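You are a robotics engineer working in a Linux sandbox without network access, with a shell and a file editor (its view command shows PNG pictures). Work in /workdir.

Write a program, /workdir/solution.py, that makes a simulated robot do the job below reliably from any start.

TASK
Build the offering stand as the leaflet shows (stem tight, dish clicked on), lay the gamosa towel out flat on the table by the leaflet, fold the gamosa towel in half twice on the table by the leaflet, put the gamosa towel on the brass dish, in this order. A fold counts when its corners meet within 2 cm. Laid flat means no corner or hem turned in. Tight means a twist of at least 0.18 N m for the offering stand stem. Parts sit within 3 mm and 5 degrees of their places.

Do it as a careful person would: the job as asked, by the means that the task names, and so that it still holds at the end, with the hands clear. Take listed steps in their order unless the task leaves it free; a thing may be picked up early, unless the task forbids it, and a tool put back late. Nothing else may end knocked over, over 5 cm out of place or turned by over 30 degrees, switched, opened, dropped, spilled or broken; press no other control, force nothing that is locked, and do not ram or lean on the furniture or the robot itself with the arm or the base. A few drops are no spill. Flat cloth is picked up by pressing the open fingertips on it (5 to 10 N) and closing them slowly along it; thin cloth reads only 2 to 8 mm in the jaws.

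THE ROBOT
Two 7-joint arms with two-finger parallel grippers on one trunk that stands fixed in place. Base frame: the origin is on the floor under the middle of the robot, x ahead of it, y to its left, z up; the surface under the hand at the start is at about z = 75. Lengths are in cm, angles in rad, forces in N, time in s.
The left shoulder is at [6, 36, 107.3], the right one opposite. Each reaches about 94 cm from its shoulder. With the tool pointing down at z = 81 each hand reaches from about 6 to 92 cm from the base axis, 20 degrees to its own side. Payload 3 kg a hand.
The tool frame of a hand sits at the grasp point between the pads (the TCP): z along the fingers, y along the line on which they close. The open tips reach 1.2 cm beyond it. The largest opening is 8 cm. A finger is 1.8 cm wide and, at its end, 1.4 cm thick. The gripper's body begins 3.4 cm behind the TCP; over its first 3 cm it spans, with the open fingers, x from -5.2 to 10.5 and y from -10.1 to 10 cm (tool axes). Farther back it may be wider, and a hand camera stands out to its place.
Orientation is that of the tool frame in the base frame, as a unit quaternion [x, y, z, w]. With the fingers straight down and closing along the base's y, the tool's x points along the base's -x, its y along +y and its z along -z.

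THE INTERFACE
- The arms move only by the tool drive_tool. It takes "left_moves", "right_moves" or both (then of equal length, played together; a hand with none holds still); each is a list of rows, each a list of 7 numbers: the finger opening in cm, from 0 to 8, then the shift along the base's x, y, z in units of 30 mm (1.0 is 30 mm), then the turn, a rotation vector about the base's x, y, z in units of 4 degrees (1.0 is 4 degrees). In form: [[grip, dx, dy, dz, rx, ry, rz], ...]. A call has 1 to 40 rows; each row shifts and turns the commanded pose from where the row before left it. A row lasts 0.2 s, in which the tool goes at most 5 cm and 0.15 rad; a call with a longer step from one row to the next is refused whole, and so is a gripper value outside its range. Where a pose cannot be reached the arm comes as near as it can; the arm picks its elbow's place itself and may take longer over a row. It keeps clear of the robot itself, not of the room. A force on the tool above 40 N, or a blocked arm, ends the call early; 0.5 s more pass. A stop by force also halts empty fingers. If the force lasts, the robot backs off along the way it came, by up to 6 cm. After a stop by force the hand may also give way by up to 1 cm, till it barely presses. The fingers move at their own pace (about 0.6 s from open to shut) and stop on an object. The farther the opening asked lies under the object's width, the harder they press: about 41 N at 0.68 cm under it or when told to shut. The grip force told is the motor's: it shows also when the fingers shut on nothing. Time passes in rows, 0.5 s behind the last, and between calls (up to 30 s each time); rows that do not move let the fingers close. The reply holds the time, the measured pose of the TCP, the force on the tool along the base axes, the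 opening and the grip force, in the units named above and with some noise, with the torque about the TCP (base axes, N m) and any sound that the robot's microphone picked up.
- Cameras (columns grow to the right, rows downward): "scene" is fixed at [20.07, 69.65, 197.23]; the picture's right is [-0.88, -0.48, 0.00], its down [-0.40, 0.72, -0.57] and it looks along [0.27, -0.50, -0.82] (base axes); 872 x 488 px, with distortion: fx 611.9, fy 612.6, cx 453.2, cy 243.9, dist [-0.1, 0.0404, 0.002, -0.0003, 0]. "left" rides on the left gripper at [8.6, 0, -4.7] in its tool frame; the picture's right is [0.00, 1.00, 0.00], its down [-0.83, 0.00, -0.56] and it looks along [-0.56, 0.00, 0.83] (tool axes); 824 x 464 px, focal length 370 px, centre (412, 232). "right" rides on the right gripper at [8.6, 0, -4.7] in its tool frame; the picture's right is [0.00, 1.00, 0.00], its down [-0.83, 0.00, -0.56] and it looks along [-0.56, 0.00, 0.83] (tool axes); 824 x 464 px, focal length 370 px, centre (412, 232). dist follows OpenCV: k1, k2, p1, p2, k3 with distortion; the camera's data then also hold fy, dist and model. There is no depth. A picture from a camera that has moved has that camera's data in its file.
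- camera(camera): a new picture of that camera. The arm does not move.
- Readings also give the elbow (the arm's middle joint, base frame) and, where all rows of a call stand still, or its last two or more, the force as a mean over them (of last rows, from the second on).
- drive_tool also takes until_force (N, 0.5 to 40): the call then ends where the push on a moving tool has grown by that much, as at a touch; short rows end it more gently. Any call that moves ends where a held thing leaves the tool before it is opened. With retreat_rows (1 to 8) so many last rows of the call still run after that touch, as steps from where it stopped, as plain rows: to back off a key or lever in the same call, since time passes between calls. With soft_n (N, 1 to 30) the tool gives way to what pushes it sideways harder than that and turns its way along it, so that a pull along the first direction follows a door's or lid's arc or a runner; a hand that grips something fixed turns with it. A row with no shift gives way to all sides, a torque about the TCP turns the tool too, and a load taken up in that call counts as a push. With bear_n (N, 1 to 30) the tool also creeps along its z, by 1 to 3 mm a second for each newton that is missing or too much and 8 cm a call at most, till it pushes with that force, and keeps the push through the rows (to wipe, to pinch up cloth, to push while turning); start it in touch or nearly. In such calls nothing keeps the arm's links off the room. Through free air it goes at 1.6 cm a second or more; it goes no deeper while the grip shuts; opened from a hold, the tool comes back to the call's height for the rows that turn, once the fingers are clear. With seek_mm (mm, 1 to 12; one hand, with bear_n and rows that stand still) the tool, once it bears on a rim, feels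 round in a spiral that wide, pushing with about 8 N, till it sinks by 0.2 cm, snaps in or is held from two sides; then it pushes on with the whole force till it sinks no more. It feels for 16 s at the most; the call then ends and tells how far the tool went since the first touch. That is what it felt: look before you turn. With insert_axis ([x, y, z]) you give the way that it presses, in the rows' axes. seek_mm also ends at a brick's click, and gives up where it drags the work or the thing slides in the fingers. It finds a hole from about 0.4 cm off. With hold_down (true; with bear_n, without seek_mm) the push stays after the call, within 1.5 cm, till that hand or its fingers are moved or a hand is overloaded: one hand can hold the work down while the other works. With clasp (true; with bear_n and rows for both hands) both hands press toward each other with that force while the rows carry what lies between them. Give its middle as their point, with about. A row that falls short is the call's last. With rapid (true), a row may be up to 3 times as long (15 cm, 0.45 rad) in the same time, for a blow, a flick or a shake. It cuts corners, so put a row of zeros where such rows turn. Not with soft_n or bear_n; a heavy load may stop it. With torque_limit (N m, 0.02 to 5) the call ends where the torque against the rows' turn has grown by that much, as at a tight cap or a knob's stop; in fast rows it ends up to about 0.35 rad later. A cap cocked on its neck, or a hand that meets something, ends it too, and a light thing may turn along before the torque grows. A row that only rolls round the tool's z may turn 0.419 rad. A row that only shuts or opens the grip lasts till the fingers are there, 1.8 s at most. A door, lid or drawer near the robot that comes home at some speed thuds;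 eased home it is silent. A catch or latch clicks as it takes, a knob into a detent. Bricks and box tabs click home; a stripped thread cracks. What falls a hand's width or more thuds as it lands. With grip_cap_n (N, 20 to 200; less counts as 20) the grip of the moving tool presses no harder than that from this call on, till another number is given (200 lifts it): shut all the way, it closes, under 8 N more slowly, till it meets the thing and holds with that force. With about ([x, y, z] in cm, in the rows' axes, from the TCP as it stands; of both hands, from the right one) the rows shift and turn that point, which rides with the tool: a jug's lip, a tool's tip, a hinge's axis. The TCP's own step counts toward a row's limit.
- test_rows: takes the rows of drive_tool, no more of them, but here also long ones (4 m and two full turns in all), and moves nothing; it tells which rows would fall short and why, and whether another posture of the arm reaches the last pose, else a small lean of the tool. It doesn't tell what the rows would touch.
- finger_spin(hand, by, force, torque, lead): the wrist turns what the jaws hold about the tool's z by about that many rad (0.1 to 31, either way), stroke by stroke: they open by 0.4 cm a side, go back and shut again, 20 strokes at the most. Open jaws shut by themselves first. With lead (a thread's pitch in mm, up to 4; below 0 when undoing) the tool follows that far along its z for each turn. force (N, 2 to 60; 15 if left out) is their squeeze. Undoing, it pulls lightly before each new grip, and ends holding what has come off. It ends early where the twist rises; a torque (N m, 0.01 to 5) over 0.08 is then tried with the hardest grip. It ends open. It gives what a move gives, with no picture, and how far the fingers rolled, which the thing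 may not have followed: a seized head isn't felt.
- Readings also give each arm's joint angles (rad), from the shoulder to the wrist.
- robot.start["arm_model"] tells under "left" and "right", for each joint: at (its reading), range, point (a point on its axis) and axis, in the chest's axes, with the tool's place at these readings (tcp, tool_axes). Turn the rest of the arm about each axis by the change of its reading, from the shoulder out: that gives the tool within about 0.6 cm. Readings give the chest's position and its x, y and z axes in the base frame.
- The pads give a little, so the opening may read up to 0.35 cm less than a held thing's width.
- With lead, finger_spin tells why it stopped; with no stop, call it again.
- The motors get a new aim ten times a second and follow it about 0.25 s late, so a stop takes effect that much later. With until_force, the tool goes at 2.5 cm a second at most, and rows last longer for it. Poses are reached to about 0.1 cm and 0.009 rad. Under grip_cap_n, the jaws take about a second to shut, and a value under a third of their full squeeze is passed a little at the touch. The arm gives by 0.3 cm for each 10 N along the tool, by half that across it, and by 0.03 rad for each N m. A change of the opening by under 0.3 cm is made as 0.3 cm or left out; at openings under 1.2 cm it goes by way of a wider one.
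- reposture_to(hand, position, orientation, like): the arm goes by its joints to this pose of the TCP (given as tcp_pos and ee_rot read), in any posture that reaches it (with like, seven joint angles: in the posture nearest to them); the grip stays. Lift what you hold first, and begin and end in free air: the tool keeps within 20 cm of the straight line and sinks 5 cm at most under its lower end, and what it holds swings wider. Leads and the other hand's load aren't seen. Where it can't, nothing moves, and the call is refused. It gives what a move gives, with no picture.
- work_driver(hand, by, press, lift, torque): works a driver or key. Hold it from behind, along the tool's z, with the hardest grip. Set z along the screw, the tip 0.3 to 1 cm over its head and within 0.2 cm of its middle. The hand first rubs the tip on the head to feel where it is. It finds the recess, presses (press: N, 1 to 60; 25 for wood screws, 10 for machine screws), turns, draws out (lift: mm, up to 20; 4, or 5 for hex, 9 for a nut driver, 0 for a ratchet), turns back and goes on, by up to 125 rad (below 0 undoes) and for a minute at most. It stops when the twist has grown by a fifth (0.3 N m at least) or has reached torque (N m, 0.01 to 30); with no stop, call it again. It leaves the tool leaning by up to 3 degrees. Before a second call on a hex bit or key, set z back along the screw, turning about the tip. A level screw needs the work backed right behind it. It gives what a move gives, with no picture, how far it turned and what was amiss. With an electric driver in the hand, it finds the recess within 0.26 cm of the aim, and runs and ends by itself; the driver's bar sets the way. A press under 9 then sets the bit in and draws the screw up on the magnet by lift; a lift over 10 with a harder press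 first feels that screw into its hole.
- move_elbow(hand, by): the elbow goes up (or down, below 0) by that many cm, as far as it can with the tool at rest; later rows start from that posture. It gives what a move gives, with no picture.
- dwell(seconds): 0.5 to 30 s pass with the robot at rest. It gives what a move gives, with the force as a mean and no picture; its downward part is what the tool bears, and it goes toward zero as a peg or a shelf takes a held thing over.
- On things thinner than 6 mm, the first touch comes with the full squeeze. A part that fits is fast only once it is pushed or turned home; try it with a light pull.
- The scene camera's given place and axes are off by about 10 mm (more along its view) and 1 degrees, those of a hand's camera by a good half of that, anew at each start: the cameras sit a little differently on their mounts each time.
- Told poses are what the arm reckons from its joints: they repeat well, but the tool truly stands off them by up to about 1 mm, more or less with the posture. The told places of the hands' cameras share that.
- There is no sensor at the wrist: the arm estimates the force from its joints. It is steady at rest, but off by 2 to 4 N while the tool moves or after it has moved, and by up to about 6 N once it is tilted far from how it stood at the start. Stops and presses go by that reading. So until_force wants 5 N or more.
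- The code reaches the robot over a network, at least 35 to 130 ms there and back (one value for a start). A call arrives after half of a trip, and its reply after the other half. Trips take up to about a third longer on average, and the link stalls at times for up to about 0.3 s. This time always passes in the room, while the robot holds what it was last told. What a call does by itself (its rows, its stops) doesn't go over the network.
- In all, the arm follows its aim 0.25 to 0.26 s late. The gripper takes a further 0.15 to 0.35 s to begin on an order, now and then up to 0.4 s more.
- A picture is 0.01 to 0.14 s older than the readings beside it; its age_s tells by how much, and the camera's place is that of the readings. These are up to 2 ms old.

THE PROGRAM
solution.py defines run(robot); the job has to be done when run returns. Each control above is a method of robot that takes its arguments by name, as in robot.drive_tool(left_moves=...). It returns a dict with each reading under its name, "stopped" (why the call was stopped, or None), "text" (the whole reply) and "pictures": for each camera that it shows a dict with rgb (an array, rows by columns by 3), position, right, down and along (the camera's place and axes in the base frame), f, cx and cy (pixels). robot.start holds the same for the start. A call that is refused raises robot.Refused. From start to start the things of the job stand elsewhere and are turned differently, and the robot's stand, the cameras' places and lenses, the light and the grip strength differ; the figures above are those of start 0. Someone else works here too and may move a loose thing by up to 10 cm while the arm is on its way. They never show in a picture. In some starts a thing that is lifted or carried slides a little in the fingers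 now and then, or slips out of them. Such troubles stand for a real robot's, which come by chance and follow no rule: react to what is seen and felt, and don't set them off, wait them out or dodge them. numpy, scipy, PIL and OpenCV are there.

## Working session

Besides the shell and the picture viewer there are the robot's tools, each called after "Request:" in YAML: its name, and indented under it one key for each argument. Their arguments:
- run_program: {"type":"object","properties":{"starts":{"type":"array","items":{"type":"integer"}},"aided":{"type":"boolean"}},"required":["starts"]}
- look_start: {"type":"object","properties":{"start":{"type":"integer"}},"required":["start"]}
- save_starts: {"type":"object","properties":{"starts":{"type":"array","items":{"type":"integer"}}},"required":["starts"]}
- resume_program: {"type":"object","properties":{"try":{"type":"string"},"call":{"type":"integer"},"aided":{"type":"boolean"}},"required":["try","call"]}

Start 0 reads:
clock: 0.0
left_tcp_pos: [47.0, 22.23, 108.87]
left_ee_rot: [0.002, 1.0, -0.002, 0.002]
left_force: [0.0, 0.0, 0.0]
left_torque: [0.0, 0.0, 0.0]
left_finger_gap: 8.02
left_grip_force: 0.1
left_joint angles: [0.162, -0.368, 0.148, 2.409, 0.063, 1.093, 0.271]
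left_elbow: [2.08, 35.4, 139.7]
right_tcp_pos: [61.42, -29.75, 109.51]
right_ee_rot: [0.0, 1.0, 0.0, 0.0]
right_force: [0.0, 0.0, 0.0]
right_torque: [0.0, 0.0, 0.0]
right_finger_gap: 8.02
right_grip_force: 0.0
right_joint angles: [0.077, 0.012, 0.037, 1.99, 0.0, 1.14, 0.112]
right_elbow: [14.63, -35.0, 138.81]
chest position: [-0.01, 0.02, 107.3]
chest axes: [[1.0, 0.0004, 0.0], [-0.0004, 1.0, 0.0], [0.0, 0.0, 1.0]]
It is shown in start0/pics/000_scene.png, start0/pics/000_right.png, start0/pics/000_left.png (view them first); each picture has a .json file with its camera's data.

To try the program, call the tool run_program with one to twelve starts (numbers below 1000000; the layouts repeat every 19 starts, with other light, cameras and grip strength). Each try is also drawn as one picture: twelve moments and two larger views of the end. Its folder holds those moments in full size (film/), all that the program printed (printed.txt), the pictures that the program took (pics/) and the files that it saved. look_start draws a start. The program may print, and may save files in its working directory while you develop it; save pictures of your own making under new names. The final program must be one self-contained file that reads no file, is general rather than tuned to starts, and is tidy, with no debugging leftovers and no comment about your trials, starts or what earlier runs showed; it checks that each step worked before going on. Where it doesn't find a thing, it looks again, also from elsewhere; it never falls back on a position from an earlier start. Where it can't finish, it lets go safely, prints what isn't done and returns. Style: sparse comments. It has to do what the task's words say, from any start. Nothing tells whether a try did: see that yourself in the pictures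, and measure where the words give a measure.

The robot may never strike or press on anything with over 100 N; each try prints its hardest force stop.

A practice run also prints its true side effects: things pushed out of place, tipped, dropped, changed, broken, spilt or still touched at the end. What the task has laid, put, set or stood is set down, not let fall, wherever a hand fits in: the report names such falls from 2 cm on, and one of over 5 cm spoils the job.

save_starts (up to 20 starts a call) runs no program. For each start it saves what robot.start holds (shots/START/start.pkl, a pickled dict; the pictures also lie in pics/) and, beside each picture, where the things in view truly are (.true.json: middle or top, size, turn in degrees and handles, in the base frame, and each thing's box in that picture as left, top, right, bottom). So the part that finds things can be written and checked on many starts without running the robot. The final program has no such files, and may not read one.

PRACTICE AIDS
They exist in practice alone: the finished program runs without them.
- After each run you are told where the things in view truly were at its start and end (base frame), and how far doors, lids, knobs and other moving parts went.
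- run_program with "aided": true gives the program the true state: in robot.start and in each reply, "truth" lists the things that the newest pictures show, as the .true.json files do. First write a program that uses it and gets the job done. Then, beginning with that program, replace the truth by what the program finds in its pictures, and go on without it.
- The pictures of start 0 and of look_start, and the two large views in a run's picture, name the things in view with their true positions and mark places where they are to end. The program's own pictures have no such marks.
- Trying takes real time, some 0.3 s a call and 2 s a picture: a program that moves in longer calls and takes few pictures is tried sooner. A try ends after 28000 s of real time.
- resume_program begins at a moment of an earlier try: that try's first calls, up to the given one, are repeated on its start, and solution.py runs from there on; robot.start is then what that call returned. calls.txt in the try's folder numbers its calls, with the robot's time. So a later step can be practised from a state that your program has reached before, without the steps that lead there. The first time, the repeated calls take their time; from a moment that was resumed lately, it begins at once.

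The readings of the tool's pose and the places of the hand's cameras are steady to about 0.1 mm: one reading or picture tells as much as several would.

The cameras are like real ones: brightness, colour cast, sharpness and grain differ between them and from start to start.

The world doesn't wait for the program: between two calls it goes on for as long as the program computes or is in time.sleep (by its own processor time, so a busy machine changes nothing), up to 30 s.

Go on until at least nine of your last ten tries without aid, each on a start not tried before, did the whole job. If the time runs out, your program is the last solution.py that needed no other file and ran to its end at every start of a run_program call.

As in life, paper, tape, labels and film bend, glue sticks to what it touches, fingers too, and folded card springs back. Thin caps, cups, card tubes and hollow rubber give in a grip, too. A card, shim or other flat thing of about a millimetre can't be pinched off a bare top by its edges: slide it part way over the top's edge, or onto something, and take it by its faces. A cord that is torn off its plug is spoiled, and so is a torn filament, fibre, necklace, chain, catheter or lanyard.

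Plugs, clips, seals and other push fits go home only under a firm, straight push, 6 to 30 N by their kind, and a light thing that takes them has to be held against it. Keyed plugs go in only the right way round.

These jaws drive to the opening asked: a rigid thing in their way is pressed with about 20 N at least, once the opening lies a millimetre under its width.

```bash
cd /workdir; ls -laR . | head -50; cat start0/pics/*.json; nproc; free -g; python3 -c "import cv2, scipy, numpy; print(cv2.__version__, scipy.__version__, numpy.__version__)"
```

```text
.:
total 16
drwxr-xr-x  4 agent agent 4096 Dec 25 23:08 .
drwxr-xr-x 22 root  root  4096 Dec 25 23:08 ..
drwxr-xr-x  2 agent agent 4096 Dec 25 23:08 pics
drwxr-xr-x  3 agent agent 4096 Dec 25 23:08 start0

./pics:
total 8
drwxr-xr-x 2 agent agent 4096 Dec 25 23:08 .
drwxr-xr-x 4 agent agent 4096 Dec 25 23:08 ..

./start0:
total 12
drwxr-xr-x 3 agent agent 4096 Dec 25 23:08 .
drwxr-xr-x 4 agent agent 4096 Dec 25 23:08 ..
drwxr-xr-x 2 agent agent 4096 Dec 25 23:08 pics

./start0/pics:
total 1836
drwxr-xr-x 2 agent agent   4096 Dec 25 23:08 .
drwxr-xr-x 3 agent agent   4096 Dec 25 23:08 ..
-rw-r--r-- 1 agent agent    193 Jan  1  1970 000_left.json
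-rw-r--r-- 1 agent agent 582801 Jan  1  1970 000_left.png
-rw-r--r-- 1 agent agent    194 Jan  1  1970 000_right.json
-rw-r--r-- 1 agent agent 552239 Jan  1  1970 000_right.png
-rw-r--r-- 1 agent agent    271 Jan  1  1970 000_scene.json
-rw-r--r-- 1 agent agent 720524 Jan  1  1970 000_scene.png
{"position": [38.36, 22.25, 113.65], "right": [0.0043, 1.0, -0.0022], "down": [0.8251, -0.0022, 0.565], "along": [0.565, -0.0042, -0.8251], "f": 370.4, "cx": 412.0, "cy": 232.0, "age_s": 0.049}{"position": [52.73, -29.72, 114.23], "right": [0.001, 1.0, 0.0002], "down": [0.8275, -0.0009, 0.5615], "along": [0.5615, -0.0004, -0.8275], "f": 370.4, "cx": 412.0, "cy": 232.0, "age_s": 0.048}{"position": [20.07, 69.65, 197.23], "right": [-0.8771, -0.4804, 0.0], "down": [-0.3955, 0.722, -0.5677], "along": [0.2727, -0.4979, -0.8232], "f": 611.9, "cx": 453.2, "cy": 243.9, "fy": 612.6, "dist": [-0.1, 0.0404, 0.002, -0.0003, 0], "model": "radial", "age_s": 0.046}2
               total        used        free      shared  buff/cache   available
Mem:               3           0           3           0           0           3
Swap:              0           0           0
4.12.0 1.16.1 2.3.5
```

View /workdir/start0/pics/000_scene.png

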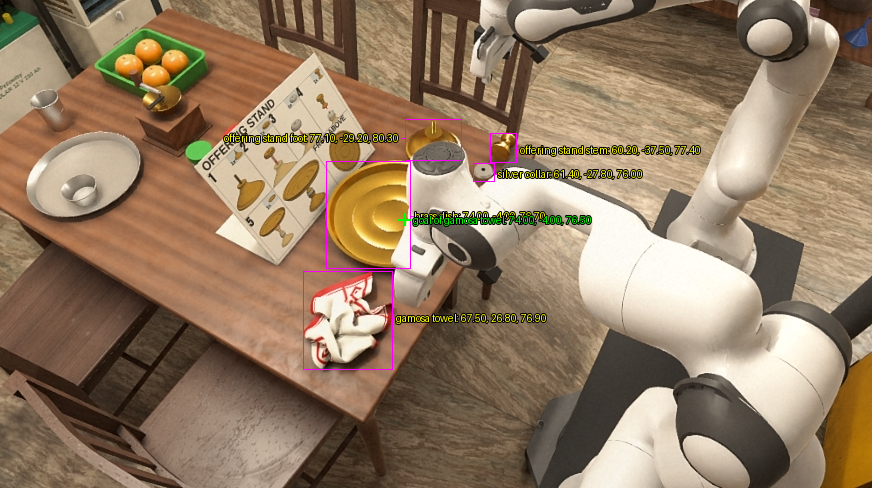

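View /workdir/start0/pics/000_right.png

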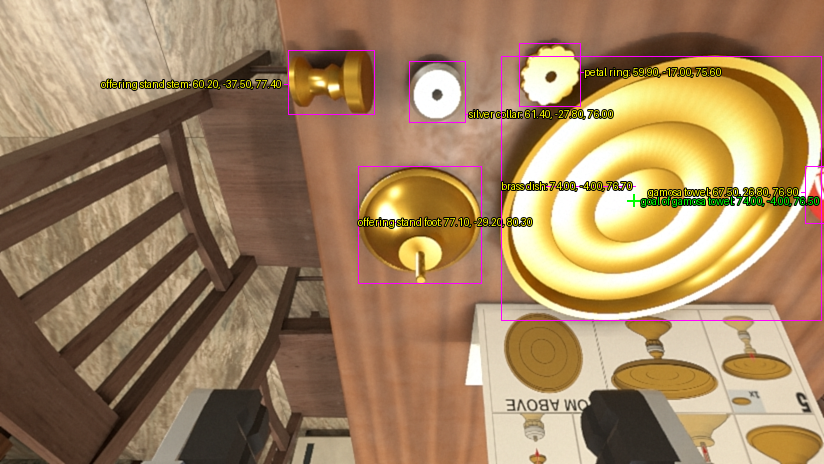

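View /workdir/start0/pics/000_left.png

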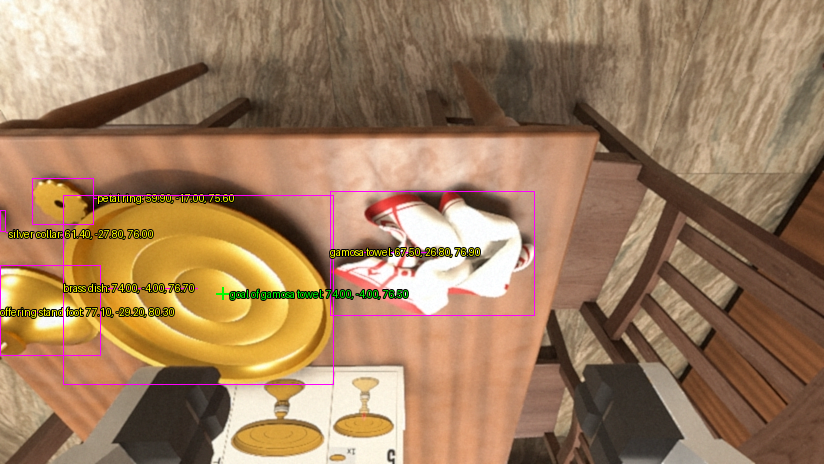

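Request:
save_starts:
  starts: [0,1,2,3,4,5,6,7,8,9,10,11,12,13,14,15,16,17,18]

```text
shots/0: start.pkl, pics/000_scene.true.json, pics/000_right.true.json, pics/000_left.true.json
shots/1: start.pkl, pics/000_scene.true.json, pics/000_right.true.json, pics/000_left.true.json
shots/2: start.pkl, pics/000_scene.true.json, pics/000_right.true.json, pics/000_left.true.json
shots/3: start.pkl, pics/000_scene.true.json, pics/000_right.true.json, pics/000_left.true.json
shots/4: start.pkl, pics/000_scene.true.json, pics/000_right.true.json, pics/000_left.true.json
shots/5: start.pkl, pics/000_scene.true.json, pics/000_right.true.json, pics/000_left.true.json
shots/6: start.pkl, pics/000_scene.true.json, pics/000_right.true.json, pics/000_left.true.json
shots/7: start.pkl, pics/000_scene.true.json, pics/000_right.true.json, pics/000_left.true.json
shots/8: start.pkl, pics/000_scene.true.json, pics/000_right.true.json, pics/000_left.true.json
shots/9: start.pkl, pics/000_scene.true.json, pics/000_right.true.json, pics/000_left.true.json
shots/10: start.pkl, pics/000_scene.true.json, pics/000_right.true.json, pics/000_left.true.json
shots/11: start.pkl, pics/000_scene.true.json, pics/000_right.true.json, pics/000_left.true.json
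shots/12: start.pkl, pics/000_scene.true.json, pics/000_right.true.json, pics/000_left.true.json
shots/13: start.pkl, pics/000_scene.true.json, pics/000_right.true.json, pics/000_left.true.json
shots/14: start.pkl, pics/000_scene.true.json, pics/000_right.true.json, pics/000_left.true.json
shots/15: start.pkl, pics/000_scene.true.json, pics/000_right.true.json, pics/000_left.true.json
shots/16: start.pkl, pics/000_scene.true.json, pics/000_right.true.json, pics/000_left.true.json
shots/17: start.pkl, pics/000_scene.true.json, pics/000_right.true.json, pics/000_left.true.json
shots/18: start.pkl, pics/000_scene.true.json, pics/000_right.true.json, pics/000_left.true.json
```

```bash
cd /workdir; ls -R shots/0; cat shots/0/pics/000_scene.true.json; echo; cat shots/0/pics/000_right.true.json; python3 -c "
import pickle
s=pickle.load(open('shots/0/start.pkl','rb'))
for k,v in s.items():
    if k=='pictures':
        for c,p in v.items(): print(c,{a:(b if a!='rgb' else b.shape) for a,b in p.items()})
    else: print(k,repr(v))
"
```

```text
shots/0:
pics
start.pkl

shots/0/pics:
000_left.json
000_left.png
000_left.true.json
000_right.json
000_right.png
000_right.true.json
000_scene.json
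000_scene.png
000_scene.true.json
{"time_s": 0.0, "things": [{"name": "offering stand foot", "centre": [77.1, -29.2, 80.3], "size": [15.0, 15.0, 10.7], "yaw": -91.0, "tilt": 0, "foot_top_z": [75.0, 85.7], "box": [405, 119, 461, 160]}, {"name": "petal ring", "centre": [59.9, -17.0, 75.6], "size": [5.5, 5.2, 1.2], "yaw": -21.0, "tilt": 0, "foot_top_z": [75.0, 76.2]}, {"name": "silver collar", "centre": [61.4, -27.8, 76.0], "size": [5.5, 5.2, 2.0], "yaw": -9.0, "tilt": 0, "foot_top_z": [75.0, 77.0], "box": [473, 163, 494, 181]}, {"name": "offering stand stem", "centre": [60.2, -37.5, 77.4], "size": [5.4, 5.4, 6.6], "yaw": -160.0, "tilt": 82, "foot_top_z": [73.5, 81.4], "box": [490, 133, 516, 162]}, {"name": "brass dish", "centre": [74.0, -4.0, 76.7], "size": [32.0, 32.0, 3.5], "yaw": -90.0, "tilt": 0, "foot_top_z": [75.0, 78.5], "box": [326, 161, 410, 268]}, {"name": "gamosa towel", "centre": [67.5, 26.8, 76.9], "corners": [[59.3, 21.9, 75.5], [70.0, 12.1, 76.1], [77.6, 24.8, 76.0], [66.1, 37.3, 76.1]], "top_z": 81.8, "own_corners": [[61.2, 30.7, 76.1], [61.1, 17.8, 78.3], [70.0, 12.1, 76.1], [73.4, 31.9, 75.1]], "lies_open": 0.28, "box": [303, 271, 392, 369]}, {"name": "table by the leaflet", "top": [74.5, 0.0, 75.0], "size": [84.0, 44.0], "yaw": -90.0}, {"name": "brass dish", "top": [74.0, -4.0, 76.5], "size": [27.0, 27.0], "yaw": -90.0}]}
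{"time_s": 0.0, "things": [{"name": "offering stand foot", "centre": [77.1, -29.2, 80.3], "size": [15.0, 15.0, 10.7], "yaw": -91.0, "tilt": 0, "foot_top_z": [75.0, 85.7], "box": [358, 166, 481, 283]}, {"name": "petal ring", "centre": [59.9, -17.0, 75.6], "size": [5.5, 5.2, 1.2], "yaw": -21.0, "tilt": 0, "foot_top_z": [75.0, 76.2], "box": [519, 43, 580, 106]}, {"name": "silver collar", "centre": [61.4, -27.8, 76.0], "size": [5.5, 5.2, 2.0], "yaw": -9.0, "tilt": 0, "foot_top_z": [75.0, 77.0], "box": [409, 61, 465, 122]}, {"name": "offering stand stem", "centre": [60.2, -37.5, 77.4], "size": [5.4, 5.4, 6.6], "yaw": -160.0, "tilt": 82, "foot_top_z": [73.5, 81.4], "box": [288, 50, 374, 114]}, {"name": "brass dish", "centre": [74.0, -4.0, 76.7], "size": [32.0, 32.0, 3.5], "yaw": -90.0, "tilt": 0, "foot_top_z": [75.0, 78.5], "box": [501, 56, 821, 320]}, {"name": "gamosa towel", "centre": [67.5, 26.8, 76.9], "corners": [[59.3, 21.9, 75.5], [70.0, 12.1, 76.1], [77.6, 24.8, 76.0], [66.1, 37.3, 76.1]], "top_z": 81.8, "own_corners": [[61.2, 30.7, 76.1], [61.1, 17.8, 78.3], [70.0, 12.1, 76.1], [73.4, 31.9, 75.1]], "lies_open": 0.28, "box": [805, 166, 824, 223]}, {"name": "table by the leaflet", "top": [74.5, 0.0, 75.0], "size": [84.0, 44.0], "yaw": -90.0}, {"name": "brass dish", "top": [74.0, -4.0, 76.5], "size": [27.0, 27.0], "yaw": -90.0}]}stopped None
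text 'clock: 0.0\nleft_tcp_pos: [47.0, 22.23, 108.87]\nleft_ee_rot: [0.002, 1.0, -0.002, 0.002]\nleft_force: [0.0, 0.0, 0.0]\nleft_torque: [0.0, 0.0, 0.0]\nleft_finger_gap: 8.02\nleft_grip_force: 0.1\nleft_joint angles: [0.162, -0.368, 0.148, 2.409, 0.063, 1.093, 0.271]\nleft_elbow: [2.08, 35.4, 139.7]\nright_tcp_pos: [61.42, -29.75, 109.51]\nright_ee_rot: [0.0, 1.0, 0.0, 0.0]\nright_force: [0.0, 0.0, 0.0]\nright_torque: [0.0, 0.0, 0.0]\nright_finger_gap: 8.02\nright_grip_force: 0.0\nright_joint angles: [0.077, 0.012, 0.037, 1.99, 0.0, 1.14, 0.112]\nright_elbow: [14.63, -35.0, 138.81]\nchest position: [-0.01, 0.02, 107.3]\nchest axes: [[1.0, 0.0004, 0.0], [-0.0004, 1.0, 0.0], [0.0, 0.0, 1.0]]'
clock 0.0
left_tcp_pos [47.0, 22.23, 108.87]
left_ee_rot [0.002, 1.0, -0.002, 0.002]
left_force [0.0, 0.0, 0.0]
left_torque [0.0, 0.0, 0.0]
left_finger_gap 8.02
left_grip_force 0.1
left_joint angles [0.162, -0.368, 0.148, 2.409, 0.063, 1.093, 0.271]
left_elbow [2.08, 35.4, 139.7]
right_tcp_pos [61.42, -29.75, 109.51]
right_ee_rot [0.0, 1.0, 0.0, 0.0]
right_force [0.0, 0.0, 0.0]
right_torque [0.0, 0.0, 0.0]
right_finger_gap 8.02
right_grip_force 0.0
right_joint angles [0.077, 0.012, 0.037, 1.99, 0.0, 1.14, 0.112]
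right_elbow [14.63, -35.0, 138.81]
chest position [-0.01, 0.02, 107.3]
chest axes [[1.0, 0.0004, 0.0], [-0.0004, 1.0, 0.0], [0.0, 0.0, 1.0]]
scene {'position': array([ 20.07,  69.65, 197.23]), 'right': array([-0.8771, -0.4804,  0.    ]), 'down': array([-0.3955,  0.722 , -0.5677]), 'along': array([ 0.2727, -0.4979, -0.8232]), 'f': 611.9, 'cx': 453.2, 'cy': 243.9, 'fy': 612.6, 'dist': array([-0.1   ,  0.0404,  0.002 , -0.0003,  0.    ]), 'model': 'radial', 'age_s': 0.046, 'rgb': (488, 872, 3)}
right {'position': array([ 52.73, -29.72, 114.23]), 'right': array([1.e-03, 1.e+00, 2.e-04]), 'down': array([ 0.8275, -0.0009,  0.5615]), 'along': array([ 5.615e-01, -4.000e-04, -8.275e-01]), 'f': 370.4, 'cx': 412.0, 'cy': 232.0, 'age_s': 0.048, 'rgb': (464, 824, 3)}
left {'position': array([ 38.36,  22.25, 113.65]), 'right': array([ 0.0043,  1.    , -0.0022]), 'down': array([ 0.8251, -0.0022,  0.565 ]), 'along': array([ 0.565 , -0.0042, -0.8251]), 'f': 370.4, 'cx': 412.0, 'cy': 232.0, 'age_s': 0.049, 'rgb': (464, 824, 3)}
arm_model {'left': {'at': [0.16301, -0.36844, 0.14853, 2.40943, 0.06196, 1.09345, 0.27], 'range': [[-2.86234, 2.86234], [-1.72788, 1.72788], [-2.86234, 2.86234], [0.10472, 3.03687], [-2.86234, 2.86234], [-0.57596, 3.12414], [-3.64774, 2.07694]], 'point': [[6.0, 36.0, 0.0], [6.0, 36.0, 0.0], [-5.23, 37.85, 29.48], [2.08, 35.41, 32.42], [38.46, 24.66, 22.25], [38.46, 24.66, 22.25], [46.98, 22.25, 11.59]], 'axis': [[0.0, 0.0, -1.0], [0.1622, 0.9868, 0.0], [0.3554, -0.0584, -0.9329], [0.2966, 0.9535, 0.0533], [-0.8569, 0.2411, 0.4556], [0.2699, 0.9629, -0.0018], [-0.0036, 0.0029, 1.0]], 'slides': [False, False, False, False, False, False, False], 'tcp': [47.01, 22.22, 1.59], 'tool_axes': [[-1.0, 0.0032, -0.0036], [0.0032, 1.0, -0.0029], [0.0036, -0.0029, -1.0]]}, 'right':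 {'at': [0.07592, 0.01204, 0.03595, 1.99037, -0.0007, 1.13918, 0.11205], 'range': [[-2.86234, 2.86234], [-1.72788, 1.72788], [-2.86234, 2.86234], [0.10472, 3.03687], [-2.86234, 2.86234], [-0.57596, 3.12414], [-3.64774, 2.07694]], 'point': [[6.0, -36.0, 0.0], [6.0, -36.0, 0.0], [6.38, -35.97, 31.6], [14.58, -35.05, 31.5], [52.67, -30.76, 22.92], [52.67, -30.76, 22.92], [61.41, -29.78, 12.22]], 'axis': [[0.0, 0.0, 1.0], [-0.0759, 0.9971, 0.0], [0.0121, 0.0009, 0.9999], [-0.1118, 0.9937, 0.0004], [0.9025, 0.1017, -0.4184], [-0.1121, 0.9937, -0.0002], [0.0, -0.0002, -1.0]], 'slides': [False, False, False, False, False, False, False], 'tcp': [61.41, -29.78, 2.22], 'tool_axes': [[-1.0, -0.0003, 0.0], [-0.0003, 1.0, -0.0002], [0.0, -0.0002, -1.0]]}}
```

```bash
cd /workdir; mkdir -p tmp; python3 -c "
import cv2,numpy as np
for g in range(4):
    ims=[cv2.imread(f'shots/{i}/pics/000_scene.png') if i<19 else None for i in range(g*6,g*6+6)]
    ims=[cv2.resize(i,(872,488)) if i is not None else np.zeros((488,872,3),np.uint8) for i in ims]
    for k,i in enumerate(ims): cv2.putText(i,str(g*6+k),(10,30),0,1,(0,255,255),2)
    cv2.imwrite(f'tmp/sc{g}.png',np.vstack([np.hstack(ims[r*2:r*2+2]) for r in range(3)]))
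"
```

```text
(no output)
```

View /workdir/tmp/sc0.png

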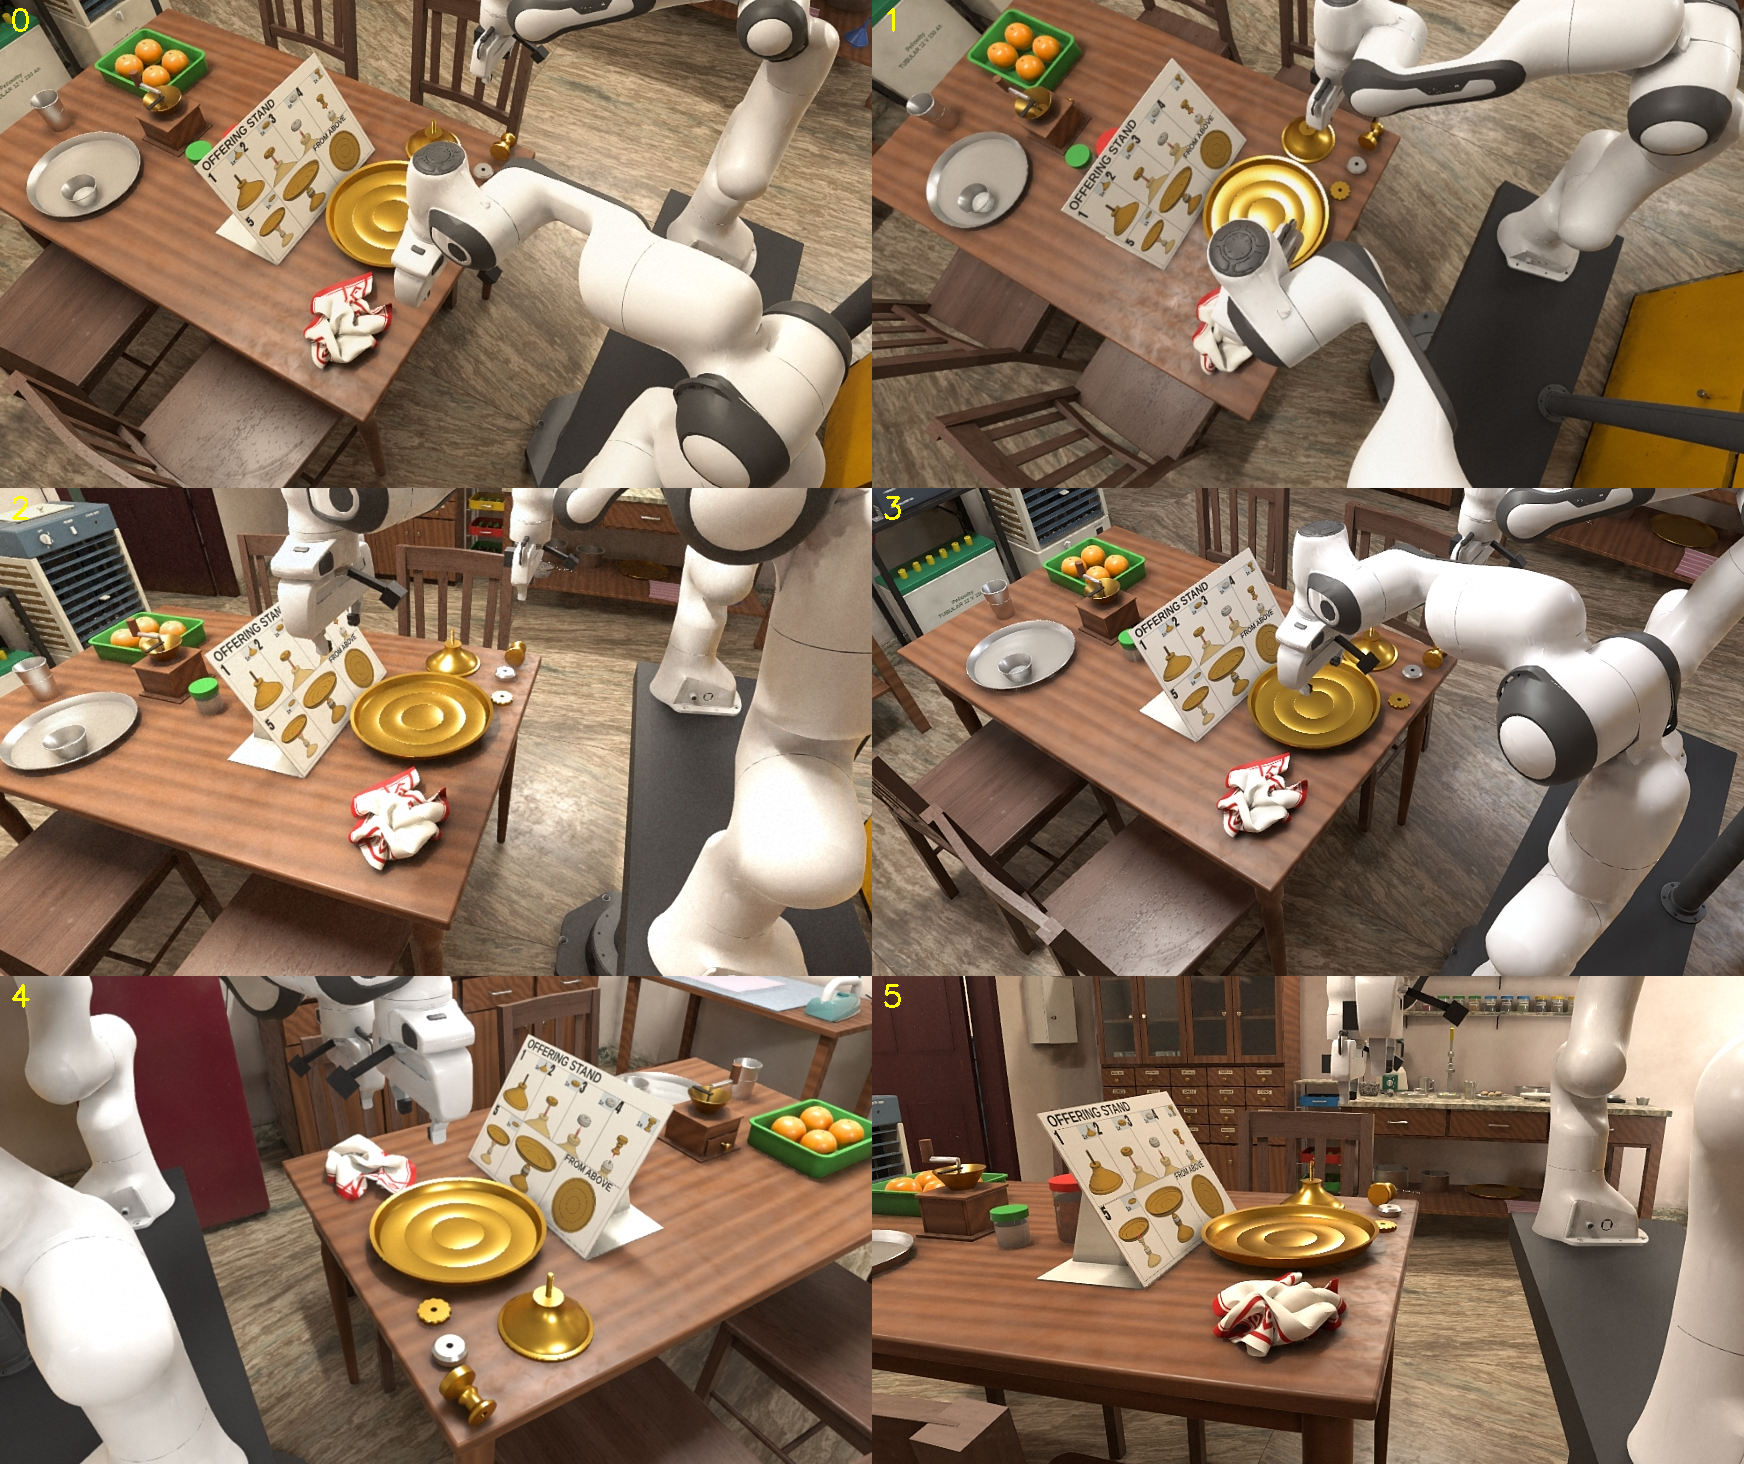

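View /workdir/tmp/sc1.png

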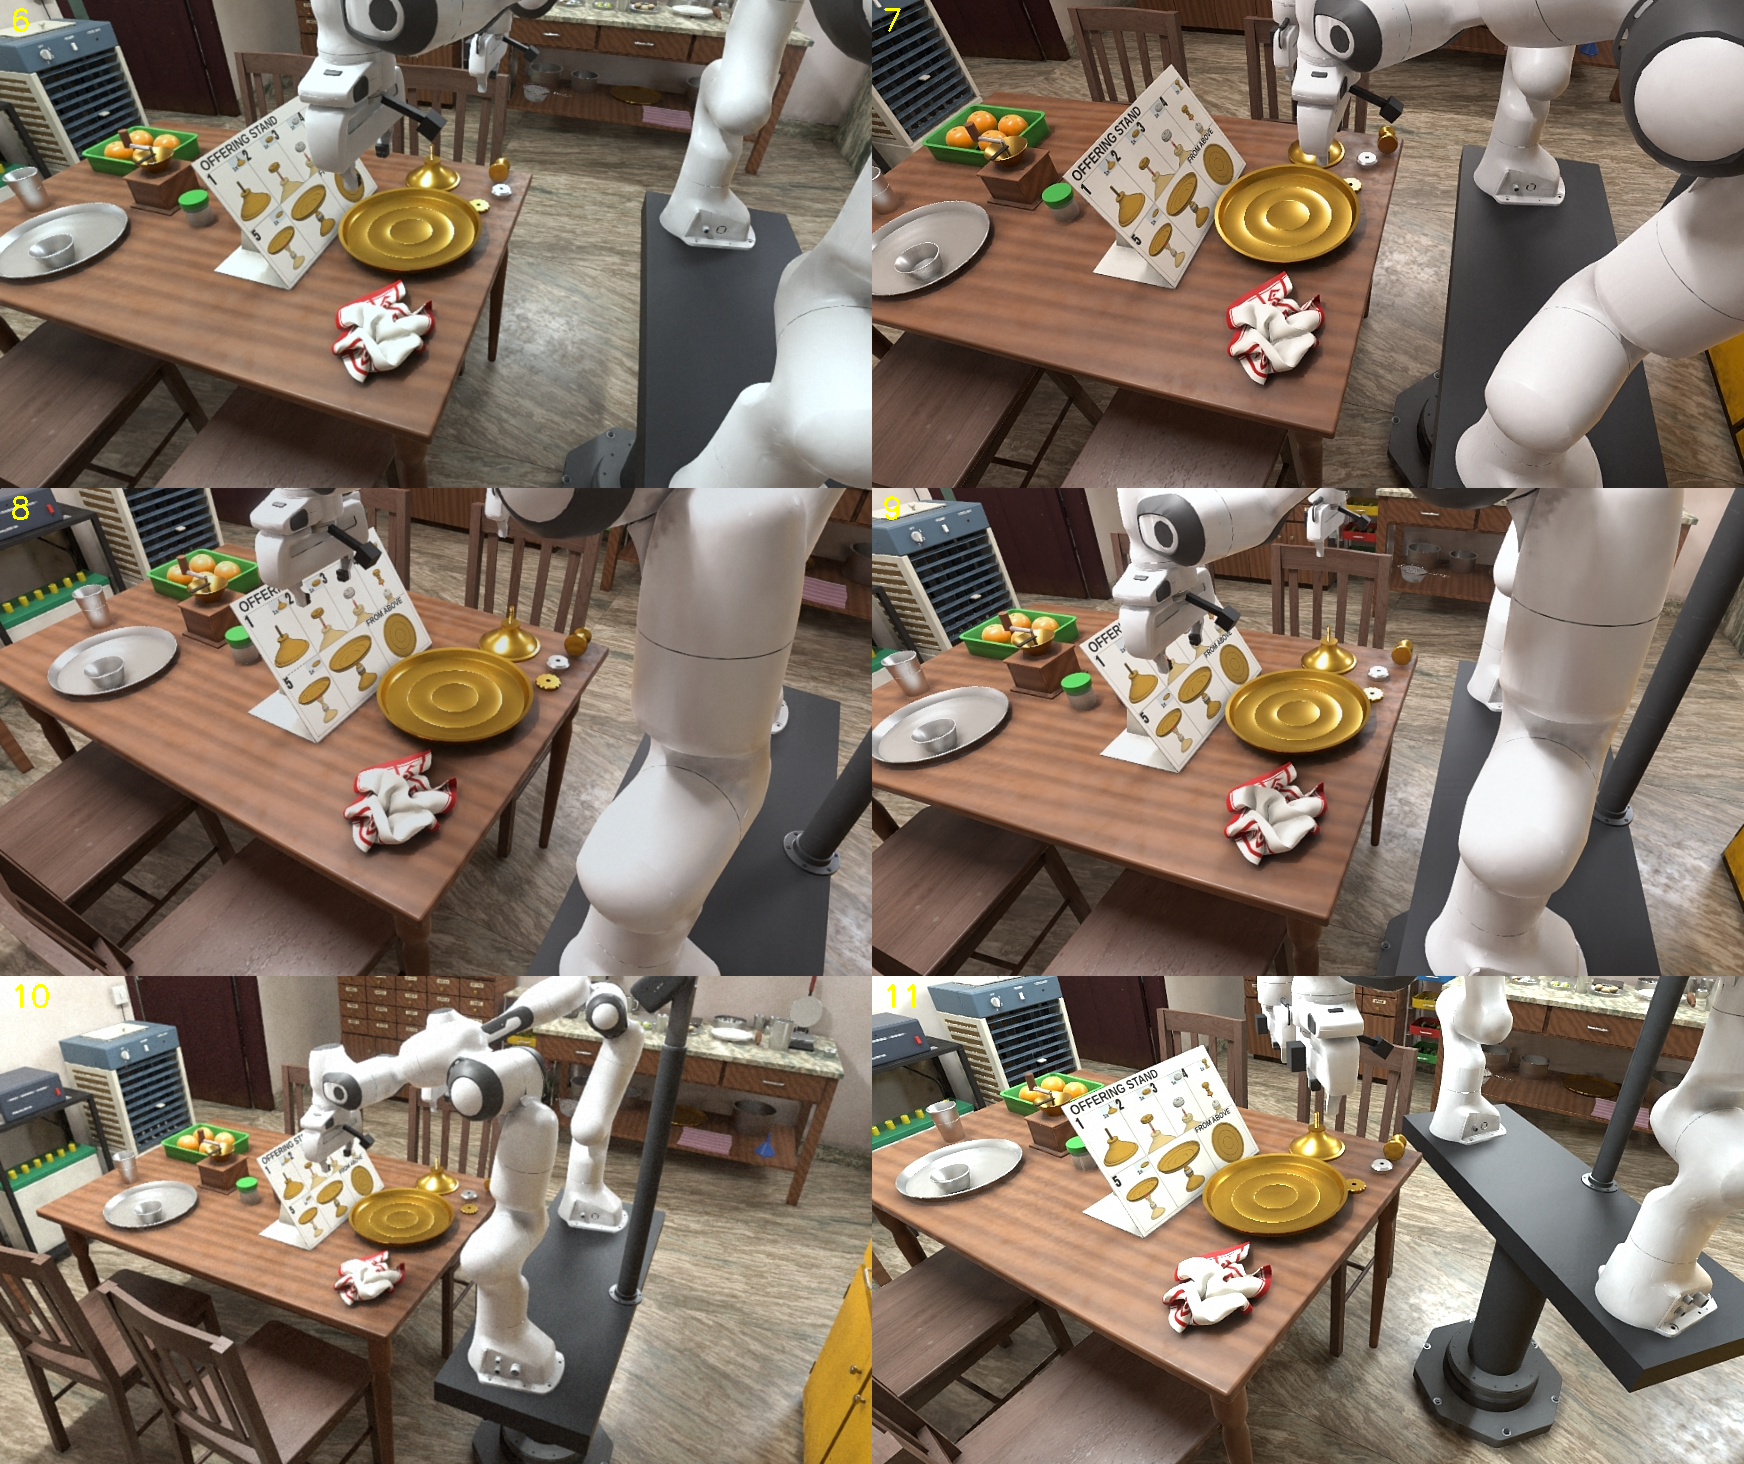

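View /workdir/tmp/sc2.png

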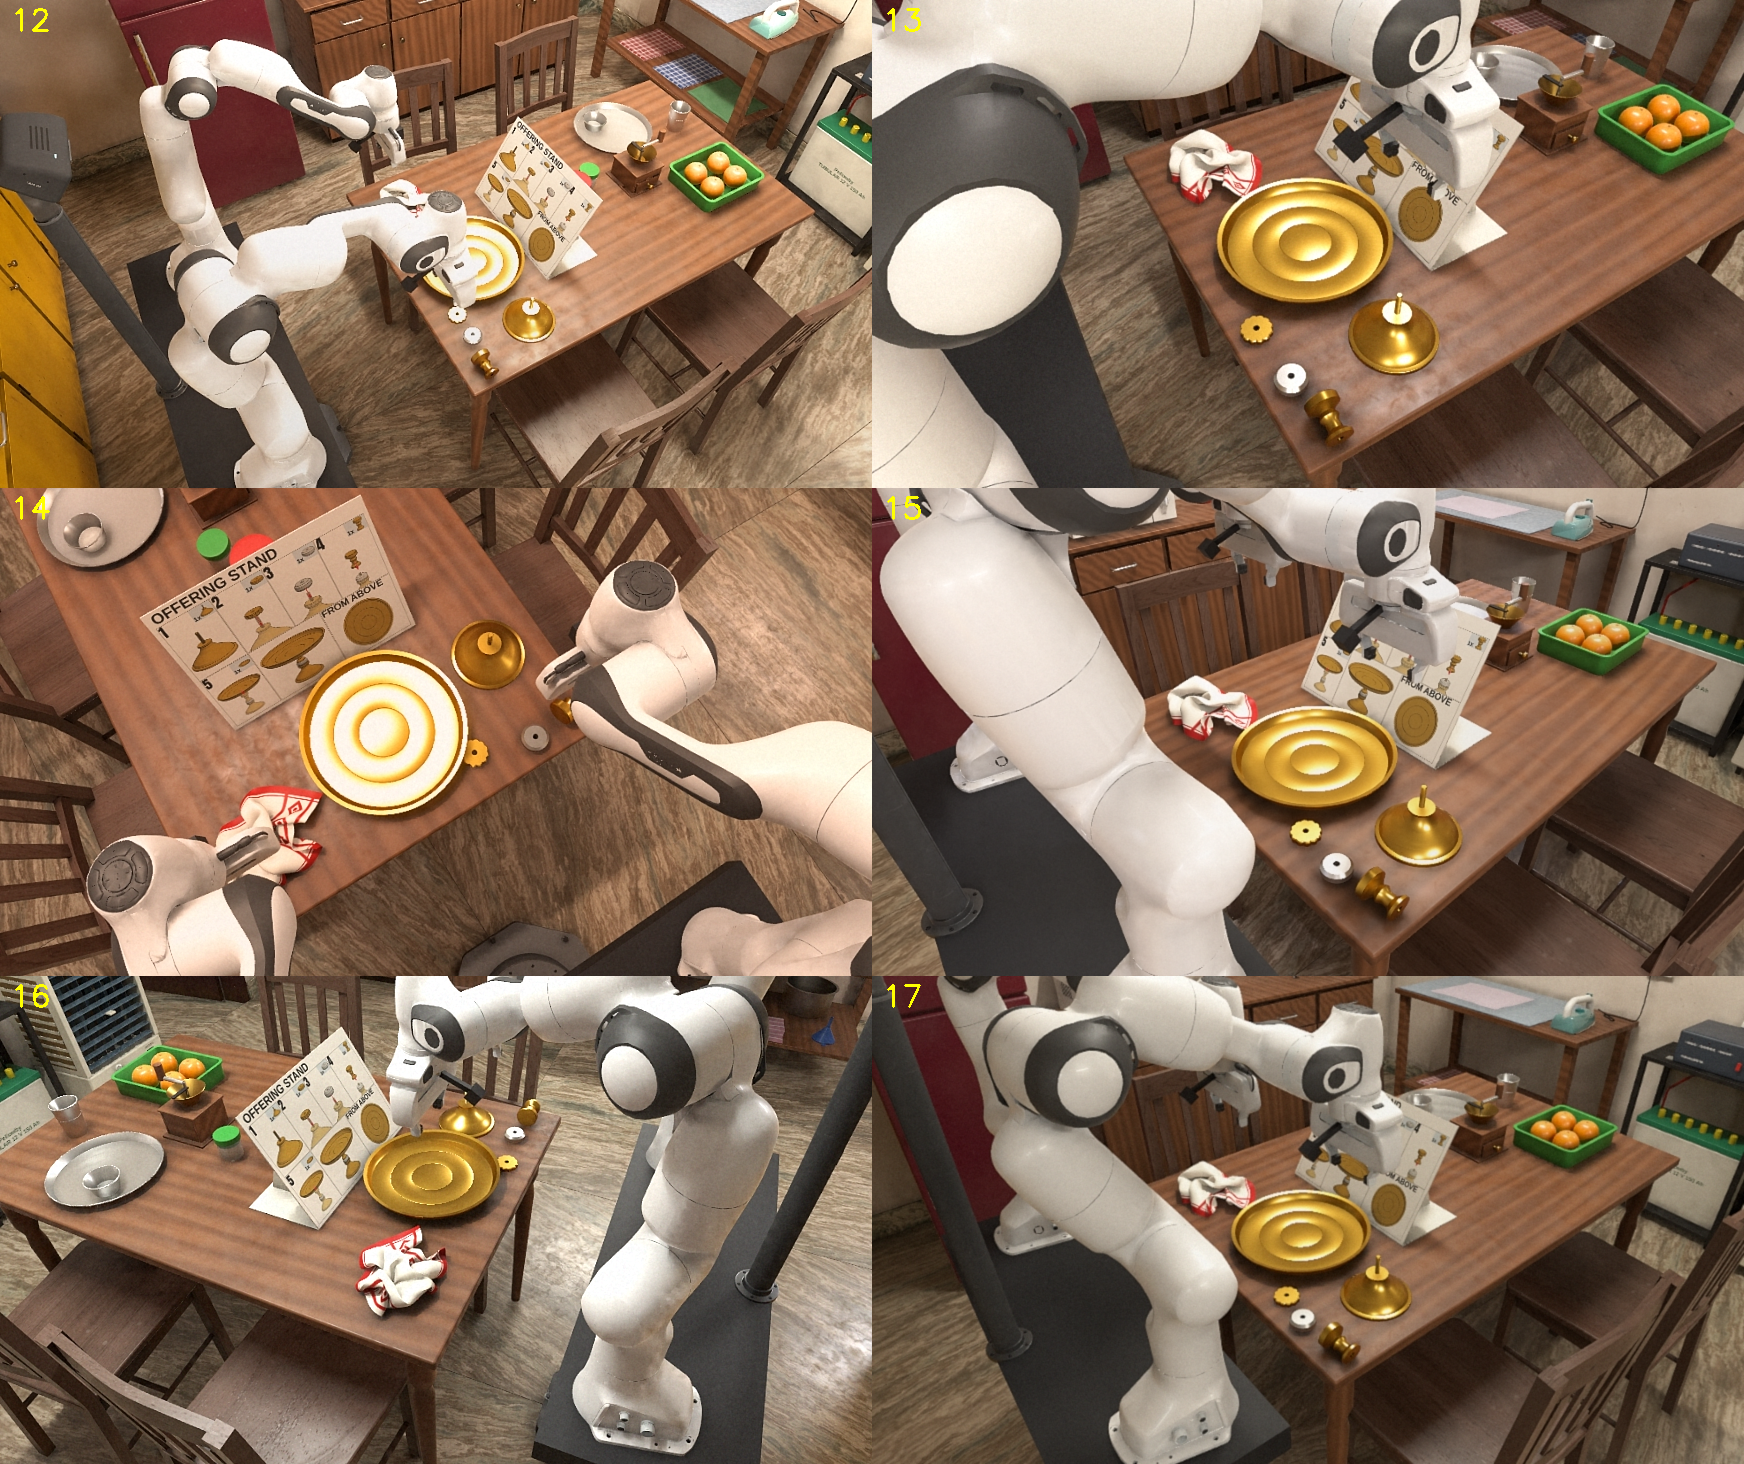

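```bash
cd /workdir; python3 -c "
import json,pickle
for i in range(19):
    t=json.load(open(f'shots/{i}/pics/000_scene.true.json'))['things']
    s=pickle.load(open(f'shots/{i}/start.pkl','rb'))
    print('==',i,s['left_tcp_pos'],s['right_tcp_pos'],s['chest position'],s['pictures']['scene']['position'],s['pictures']['scene']['rgb'].shape)
    for x in t:
        print('  ',x['name'][:22],x.get('centre',x.get('top')),x.get('size'),x.get('yaw'),x.get('tilt'),x.get('lies_open',''),x.get('top_z',''))
" > tmp/truth.txt; head -90 tmp/truth.txt
```

```text
== 0 [47.0, 22.23, 108.87] [61.42, -29.75, 109.51] [-0.01, 0.02, 107.3] [ 20.07  69.65 197.23] (488, 872, 3)
   offering stand foot [77.1, -29.2, 80.3] [15.0, 15.0, 10.7] -91.0 0  
   petal ring [59.9, -17.0, 75.6] [5.5, 5.2, 1.2] -21.0 0  
   silver collar [61.4, -27.8, 76.0] [5.5, 5.2, 2.0] -9.0 0  
   offering stand stem [60.2, -37.5, 77.4] [5.4, 5.4, 6.6] -160.0 82  
   brass dish [74.0, -4.0, 76.7] [32.0, 32.0, 3.5] -90.0 0  
   gamosa towel [67.5, 26.8, 76.9] None None None 0.28 81.8
   table by the leaflet [74.5, 0.0, 75.0] [84.0, 44.0] -90.0 None  
   brass dish [74.0, -4.0, 76.5] [27.0, 27.0] -90.0 None  
== 1 [52.1, 11.05, 110.05] [59.72, -29.48, 107.1] [-0.0, 0.01, 107.32] [ 38.39  18.67 186.21] (488, 872, 3)
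   offering stand foot [70.2, -34.2, 80.3] [15.0, 15.0, 10.7] -90.0 0  
   petal ring [55.2, -24.2, 75.6] [5.5, 5.2, 1.2] 9.0 0  
   silver collar [54.6, -32.8, 76.0] [5.5, 5.2, 2.0] -16.0 0  
   offering stand stem [54.6, -42.1, 77.4] [5.4, 5.4, 6.6] -167.0 82  
   brass dish [69.0, -9.0, 76.7] [32.0, 32.0, 3.5] -90.0 0  
   gamosa towel [62.5, 21.8, 76.9] None None None 0.28 81.8
   table by the leaflet [69.5, -5.0, 75.0] [84.0, 44.0] -90.0 None  
   brass dish [69.0, -9.0, 76.5] [27.0, 27.0] -90.0 None  
== 2 [65.56, 22.41, 110.87] [46.25, -27.55, 100.64] [0.0, 0.01, 107.32] [ 29.02  80.38 143.55] (488, 872, 3)
   offering stand foot [65.0, -30.5, 80.3] [15.0, 15.0, 10.7] -90.0 0  
   petal ring [48.4, -17.5, 75.6] [5.5, 5.2, 1.2] 8.0 0  
   silver collar [50.0, -28.1, 76.0] [5.5, 5.2, 2.0] 5.0 0  
   offering stand stem [49.0, -37.4, 77.4] [5.4, 5.4, 6.6] -170.0 84  
   brass dish [64.0, -4.0, 76.7] [32.0, 32.0, 3.5] -90.0 0  
   gamosa towel [57.5, 26.8, 76.9] None None None 0.28 81.8
   table by the leaflet [64.5, 0.0, 75.0] [84.0, 44.0] -90.0 None  
   brass dish [64.0, -4.0, 76.5] [27.0, 27.0] -90.0 None  
   offering stand leaflet [90.0, 0.0, 88.3] [42.0, 19.3, 26.5] -90.0 0  
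== 3 [57.75, 17.0, 109.85] [48.35, -26.4, 110.11] [-0.0, -0.0, 107.3] [ 11.79  85.68 181.85] (488, 872, 3)
   offering stand foot [73.2, -29.8, 80.3] [15.0, 15.0, 10.7] -87.0 0  
   petal ring [57.4, -17.4, 75.6] [5.5, 5.2, 1.2] -4.0 0  
   silver collar [59.5, -28.3, 76.0] [5.5, 5.2, 2.0] 0.0 0  
   offering stand stem [56.9, -36.8, 77.4] [5.4, 5.4, 6.6] -170.0 84  
   brass dish [74.0, -4.0, 76.7] [32.0, 32.0, 3.5] -90.0 0  
   gamosa towel [67.5, 26.8, 76.9] None None None 0.28 81.8
   table by the leaflet [74.5, 0.0, 75.0] [84.0, 44.0] -90.0 None  
   brass dish [74.0, -4.0, 76.5] [27.0, 27.0] -90.0 None  
== 4 [47.97, 7.46, 100.99] [45.07, -25.39, 110.22] [-0.01, -0.01, 107.29] [ 17.2  -85.23 142.01] (488, 872, 3)
   offering stand foot [60.0, -35.5, 80.3] [15.0, 15.0, 10.7] -90.0 0  
   petal ring [46.0, -24.7, 75.6] [5.5, 5.2, 1.2] 20.0 0  
   silver collar [44.3, -33.3, 76.0] [5.5, 5.2, 2.0] 2.0 0  
   offering stand stem [42.0, -42.9, 77.4] [5.4, 5.4, 6.6] -153.0 82  
   brass dish [59.0, -9.0, 76.7] [32.0, 32.0, 3.5] -90.0 0  
   gamosa towel [52.5, 21.8, 76.9] None None None 0.28 81.8
   table by the leaflet [59.5, -5.0, 75.0] [84.0, 44.0] -90.0 None  
   brass dish [59.0, -9.0, 76.5] [27.0, 27.0] -90.0 None  
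   offering stand leaflet [85.0, -5.0, 88.3] [42.0, 19.3, 26.5] -90.0 0  
== 5 [40.67, 5.47, 108.08] [51.51, -32.6, 100.87] [-0.01, -0.01, 107.3] [ 31.63  84.75 111.35] (488, 872, 3)
   offering stand foot [61.0, -40.0, 80.3] [15.0, 15.0, 10.7] -91.0 0  
   petal ring [43.4, -27.0, 75.6] [5.5, 5.2, 1.2] 20.0 0  
   silver collar [43.2, -37.3, 76.0] [5.5, 5.2, 2.0] -3.0 0  
   offering stand stem [45.6, -47.0, 77.5] [5.4, 5.4, 6.6] -105.0 84  
   brass dish [59.0, -14.0, 76.7] [32.0, 32.0, 3.5] -90.0 0  
   gamosa towel [52.5, 16.8, 76.9] None None None 0.28 81.8
   table by the leaflet [59.5, -10.0, 75.0] [84.0, 44.0] -90.0 None  
   brass dish [59.0, -14.0, 76.5] [27.0, 27.0] -90.0 None  
   offering stand leaflet [85.0, -10.0, 88.3] [42.0, 19.3, 26.5] -90.0 0  
== 6 [60.92, 22.18, 110.75] [57.92, -31.64, 105.53] [-0.02, 0.01, 107.3] [ 31.48  74.73 142.07] (488, 872, 3)
   offering stand foot [72.9, -34.6, 80.3] [15.0, 15.0, 10.7] -85.0 0  
   petal ring [57.3, -24.8, 75.6] [5.5, 5.2, 1.2] -6.0 0  
   silver collar [53.4, -32.9, 76.0] [5.5, 5.2, 2.0] 0.0 0  
   offering stand stem [55.9, -42.3, 77.4] [5.4, 5.4, 6.6] -160.0 82  
   brass dish [69.0, -9.0, 76.7] [32.0, 32.0, 3.5] -90.0 0  
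   gamosa towel [62.5, 21.8, 76.9] None None None 0.28 81.8
   table by the leaflet [69.5, -5.0, 75.0] [84.0, 44.0] -90.0 None  
   brass dish [69.0, -9.0, 76.5] [27.0, 27.0] -90.0 None  
== 7 [40.7, 5.48, 108.37] [58.12, -34.15, 100.04] [-0.0, -0.01, 107.29] [ 24.79  70.8  154.35] (488, 872, 3)
   offering stand foot [54.1, -35.2, 80.3] [15.0, 15.0, 10.7] -89.0 0  
   petal ring [42.4, -23.0, 75.6] [5.5, 5.2, 1.2] 6.0 0  
   silver collar [40.3, -33.6, 76.0] [5.5, 5.2, 2.0] 2.0 0  
   offering stand stem [36.5, -42.3, 77.4] [5.4, 5.4, 6.6] -161.0 84  
   brass dish [54.0, -9.0, 76.7] [32.0, 32.0, 3.5] -90.0 0  
   gamosa towel [47.5, 21.8, 76.9] None None None 0.28 81.8
   table by the leaflet [54.5, -5.0, 75.0] [84.0, 44.0] -90.0 None  
   brass dish [54.0, -9.0, 76.5] [27.0, 27.0] -90.0 None  
   offering stand leaflet [80.0, -5.0, 88.3] [42.0, 19.3, 26.5] -90.0 0  
== 8 [63.85, 18.93, 109.24] [53.51, -27.04, 106.27] [0.01, 0.01, 107.3] [  7.13  74.66 145.57] (488, 872, 3)
   offering stand foot [53.9, -29.9, 80.3] [15.0, 15.0, 10.7] -87.0 0  
   petal ring [39.5, -19.8, 75.6] [5.5, 5.2, 1.2] 3.0 0  
   silver collar [40.3, -27.2, 76.0] [5.5, 5.2, 2.0] -9.0 0  
   offering stand stem [39.0, -37.1, 77.4] [5.4, 5.4, 6.6] -150.0 84  
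   brass dish [54.0, -4.0, 76.7] [32.0, 32.0, 3.5] -90.0 0  
   gamosa towel [47.5, 26.8, 76.9] None None None 0.28 81.8
   table by the leaflet [54.5, 0.0, 75.0] [84.0, 44.0] -90.0 None  
   brass dish [54.0, -4.0, 76.5] [27.0, 27.0] -90.0 None  
   offering stand leaflet [80.0, 0.0, 88.3] [42.0, 19.3, 26.5] -90.0 0  
== 9 [58.5, 16.95, 104.22] [53.14, -43.49, 103.74] [0.01, 0.01, 107.3] [ 15.11  77.73 142.54] (488, 872, 3)
   offering stand foot [50.0, -35.5, 80.3] [15.0, 15.0, 10.7] -90.0 0  
   petal ring [35.0, -22.3, 75.6] [5.5, 5.2, 1.2] 8.0 0  
   silver collar [35.6, -31.8, 76.0] [5.5, 5.2, 2.0] -3.0 0  
```

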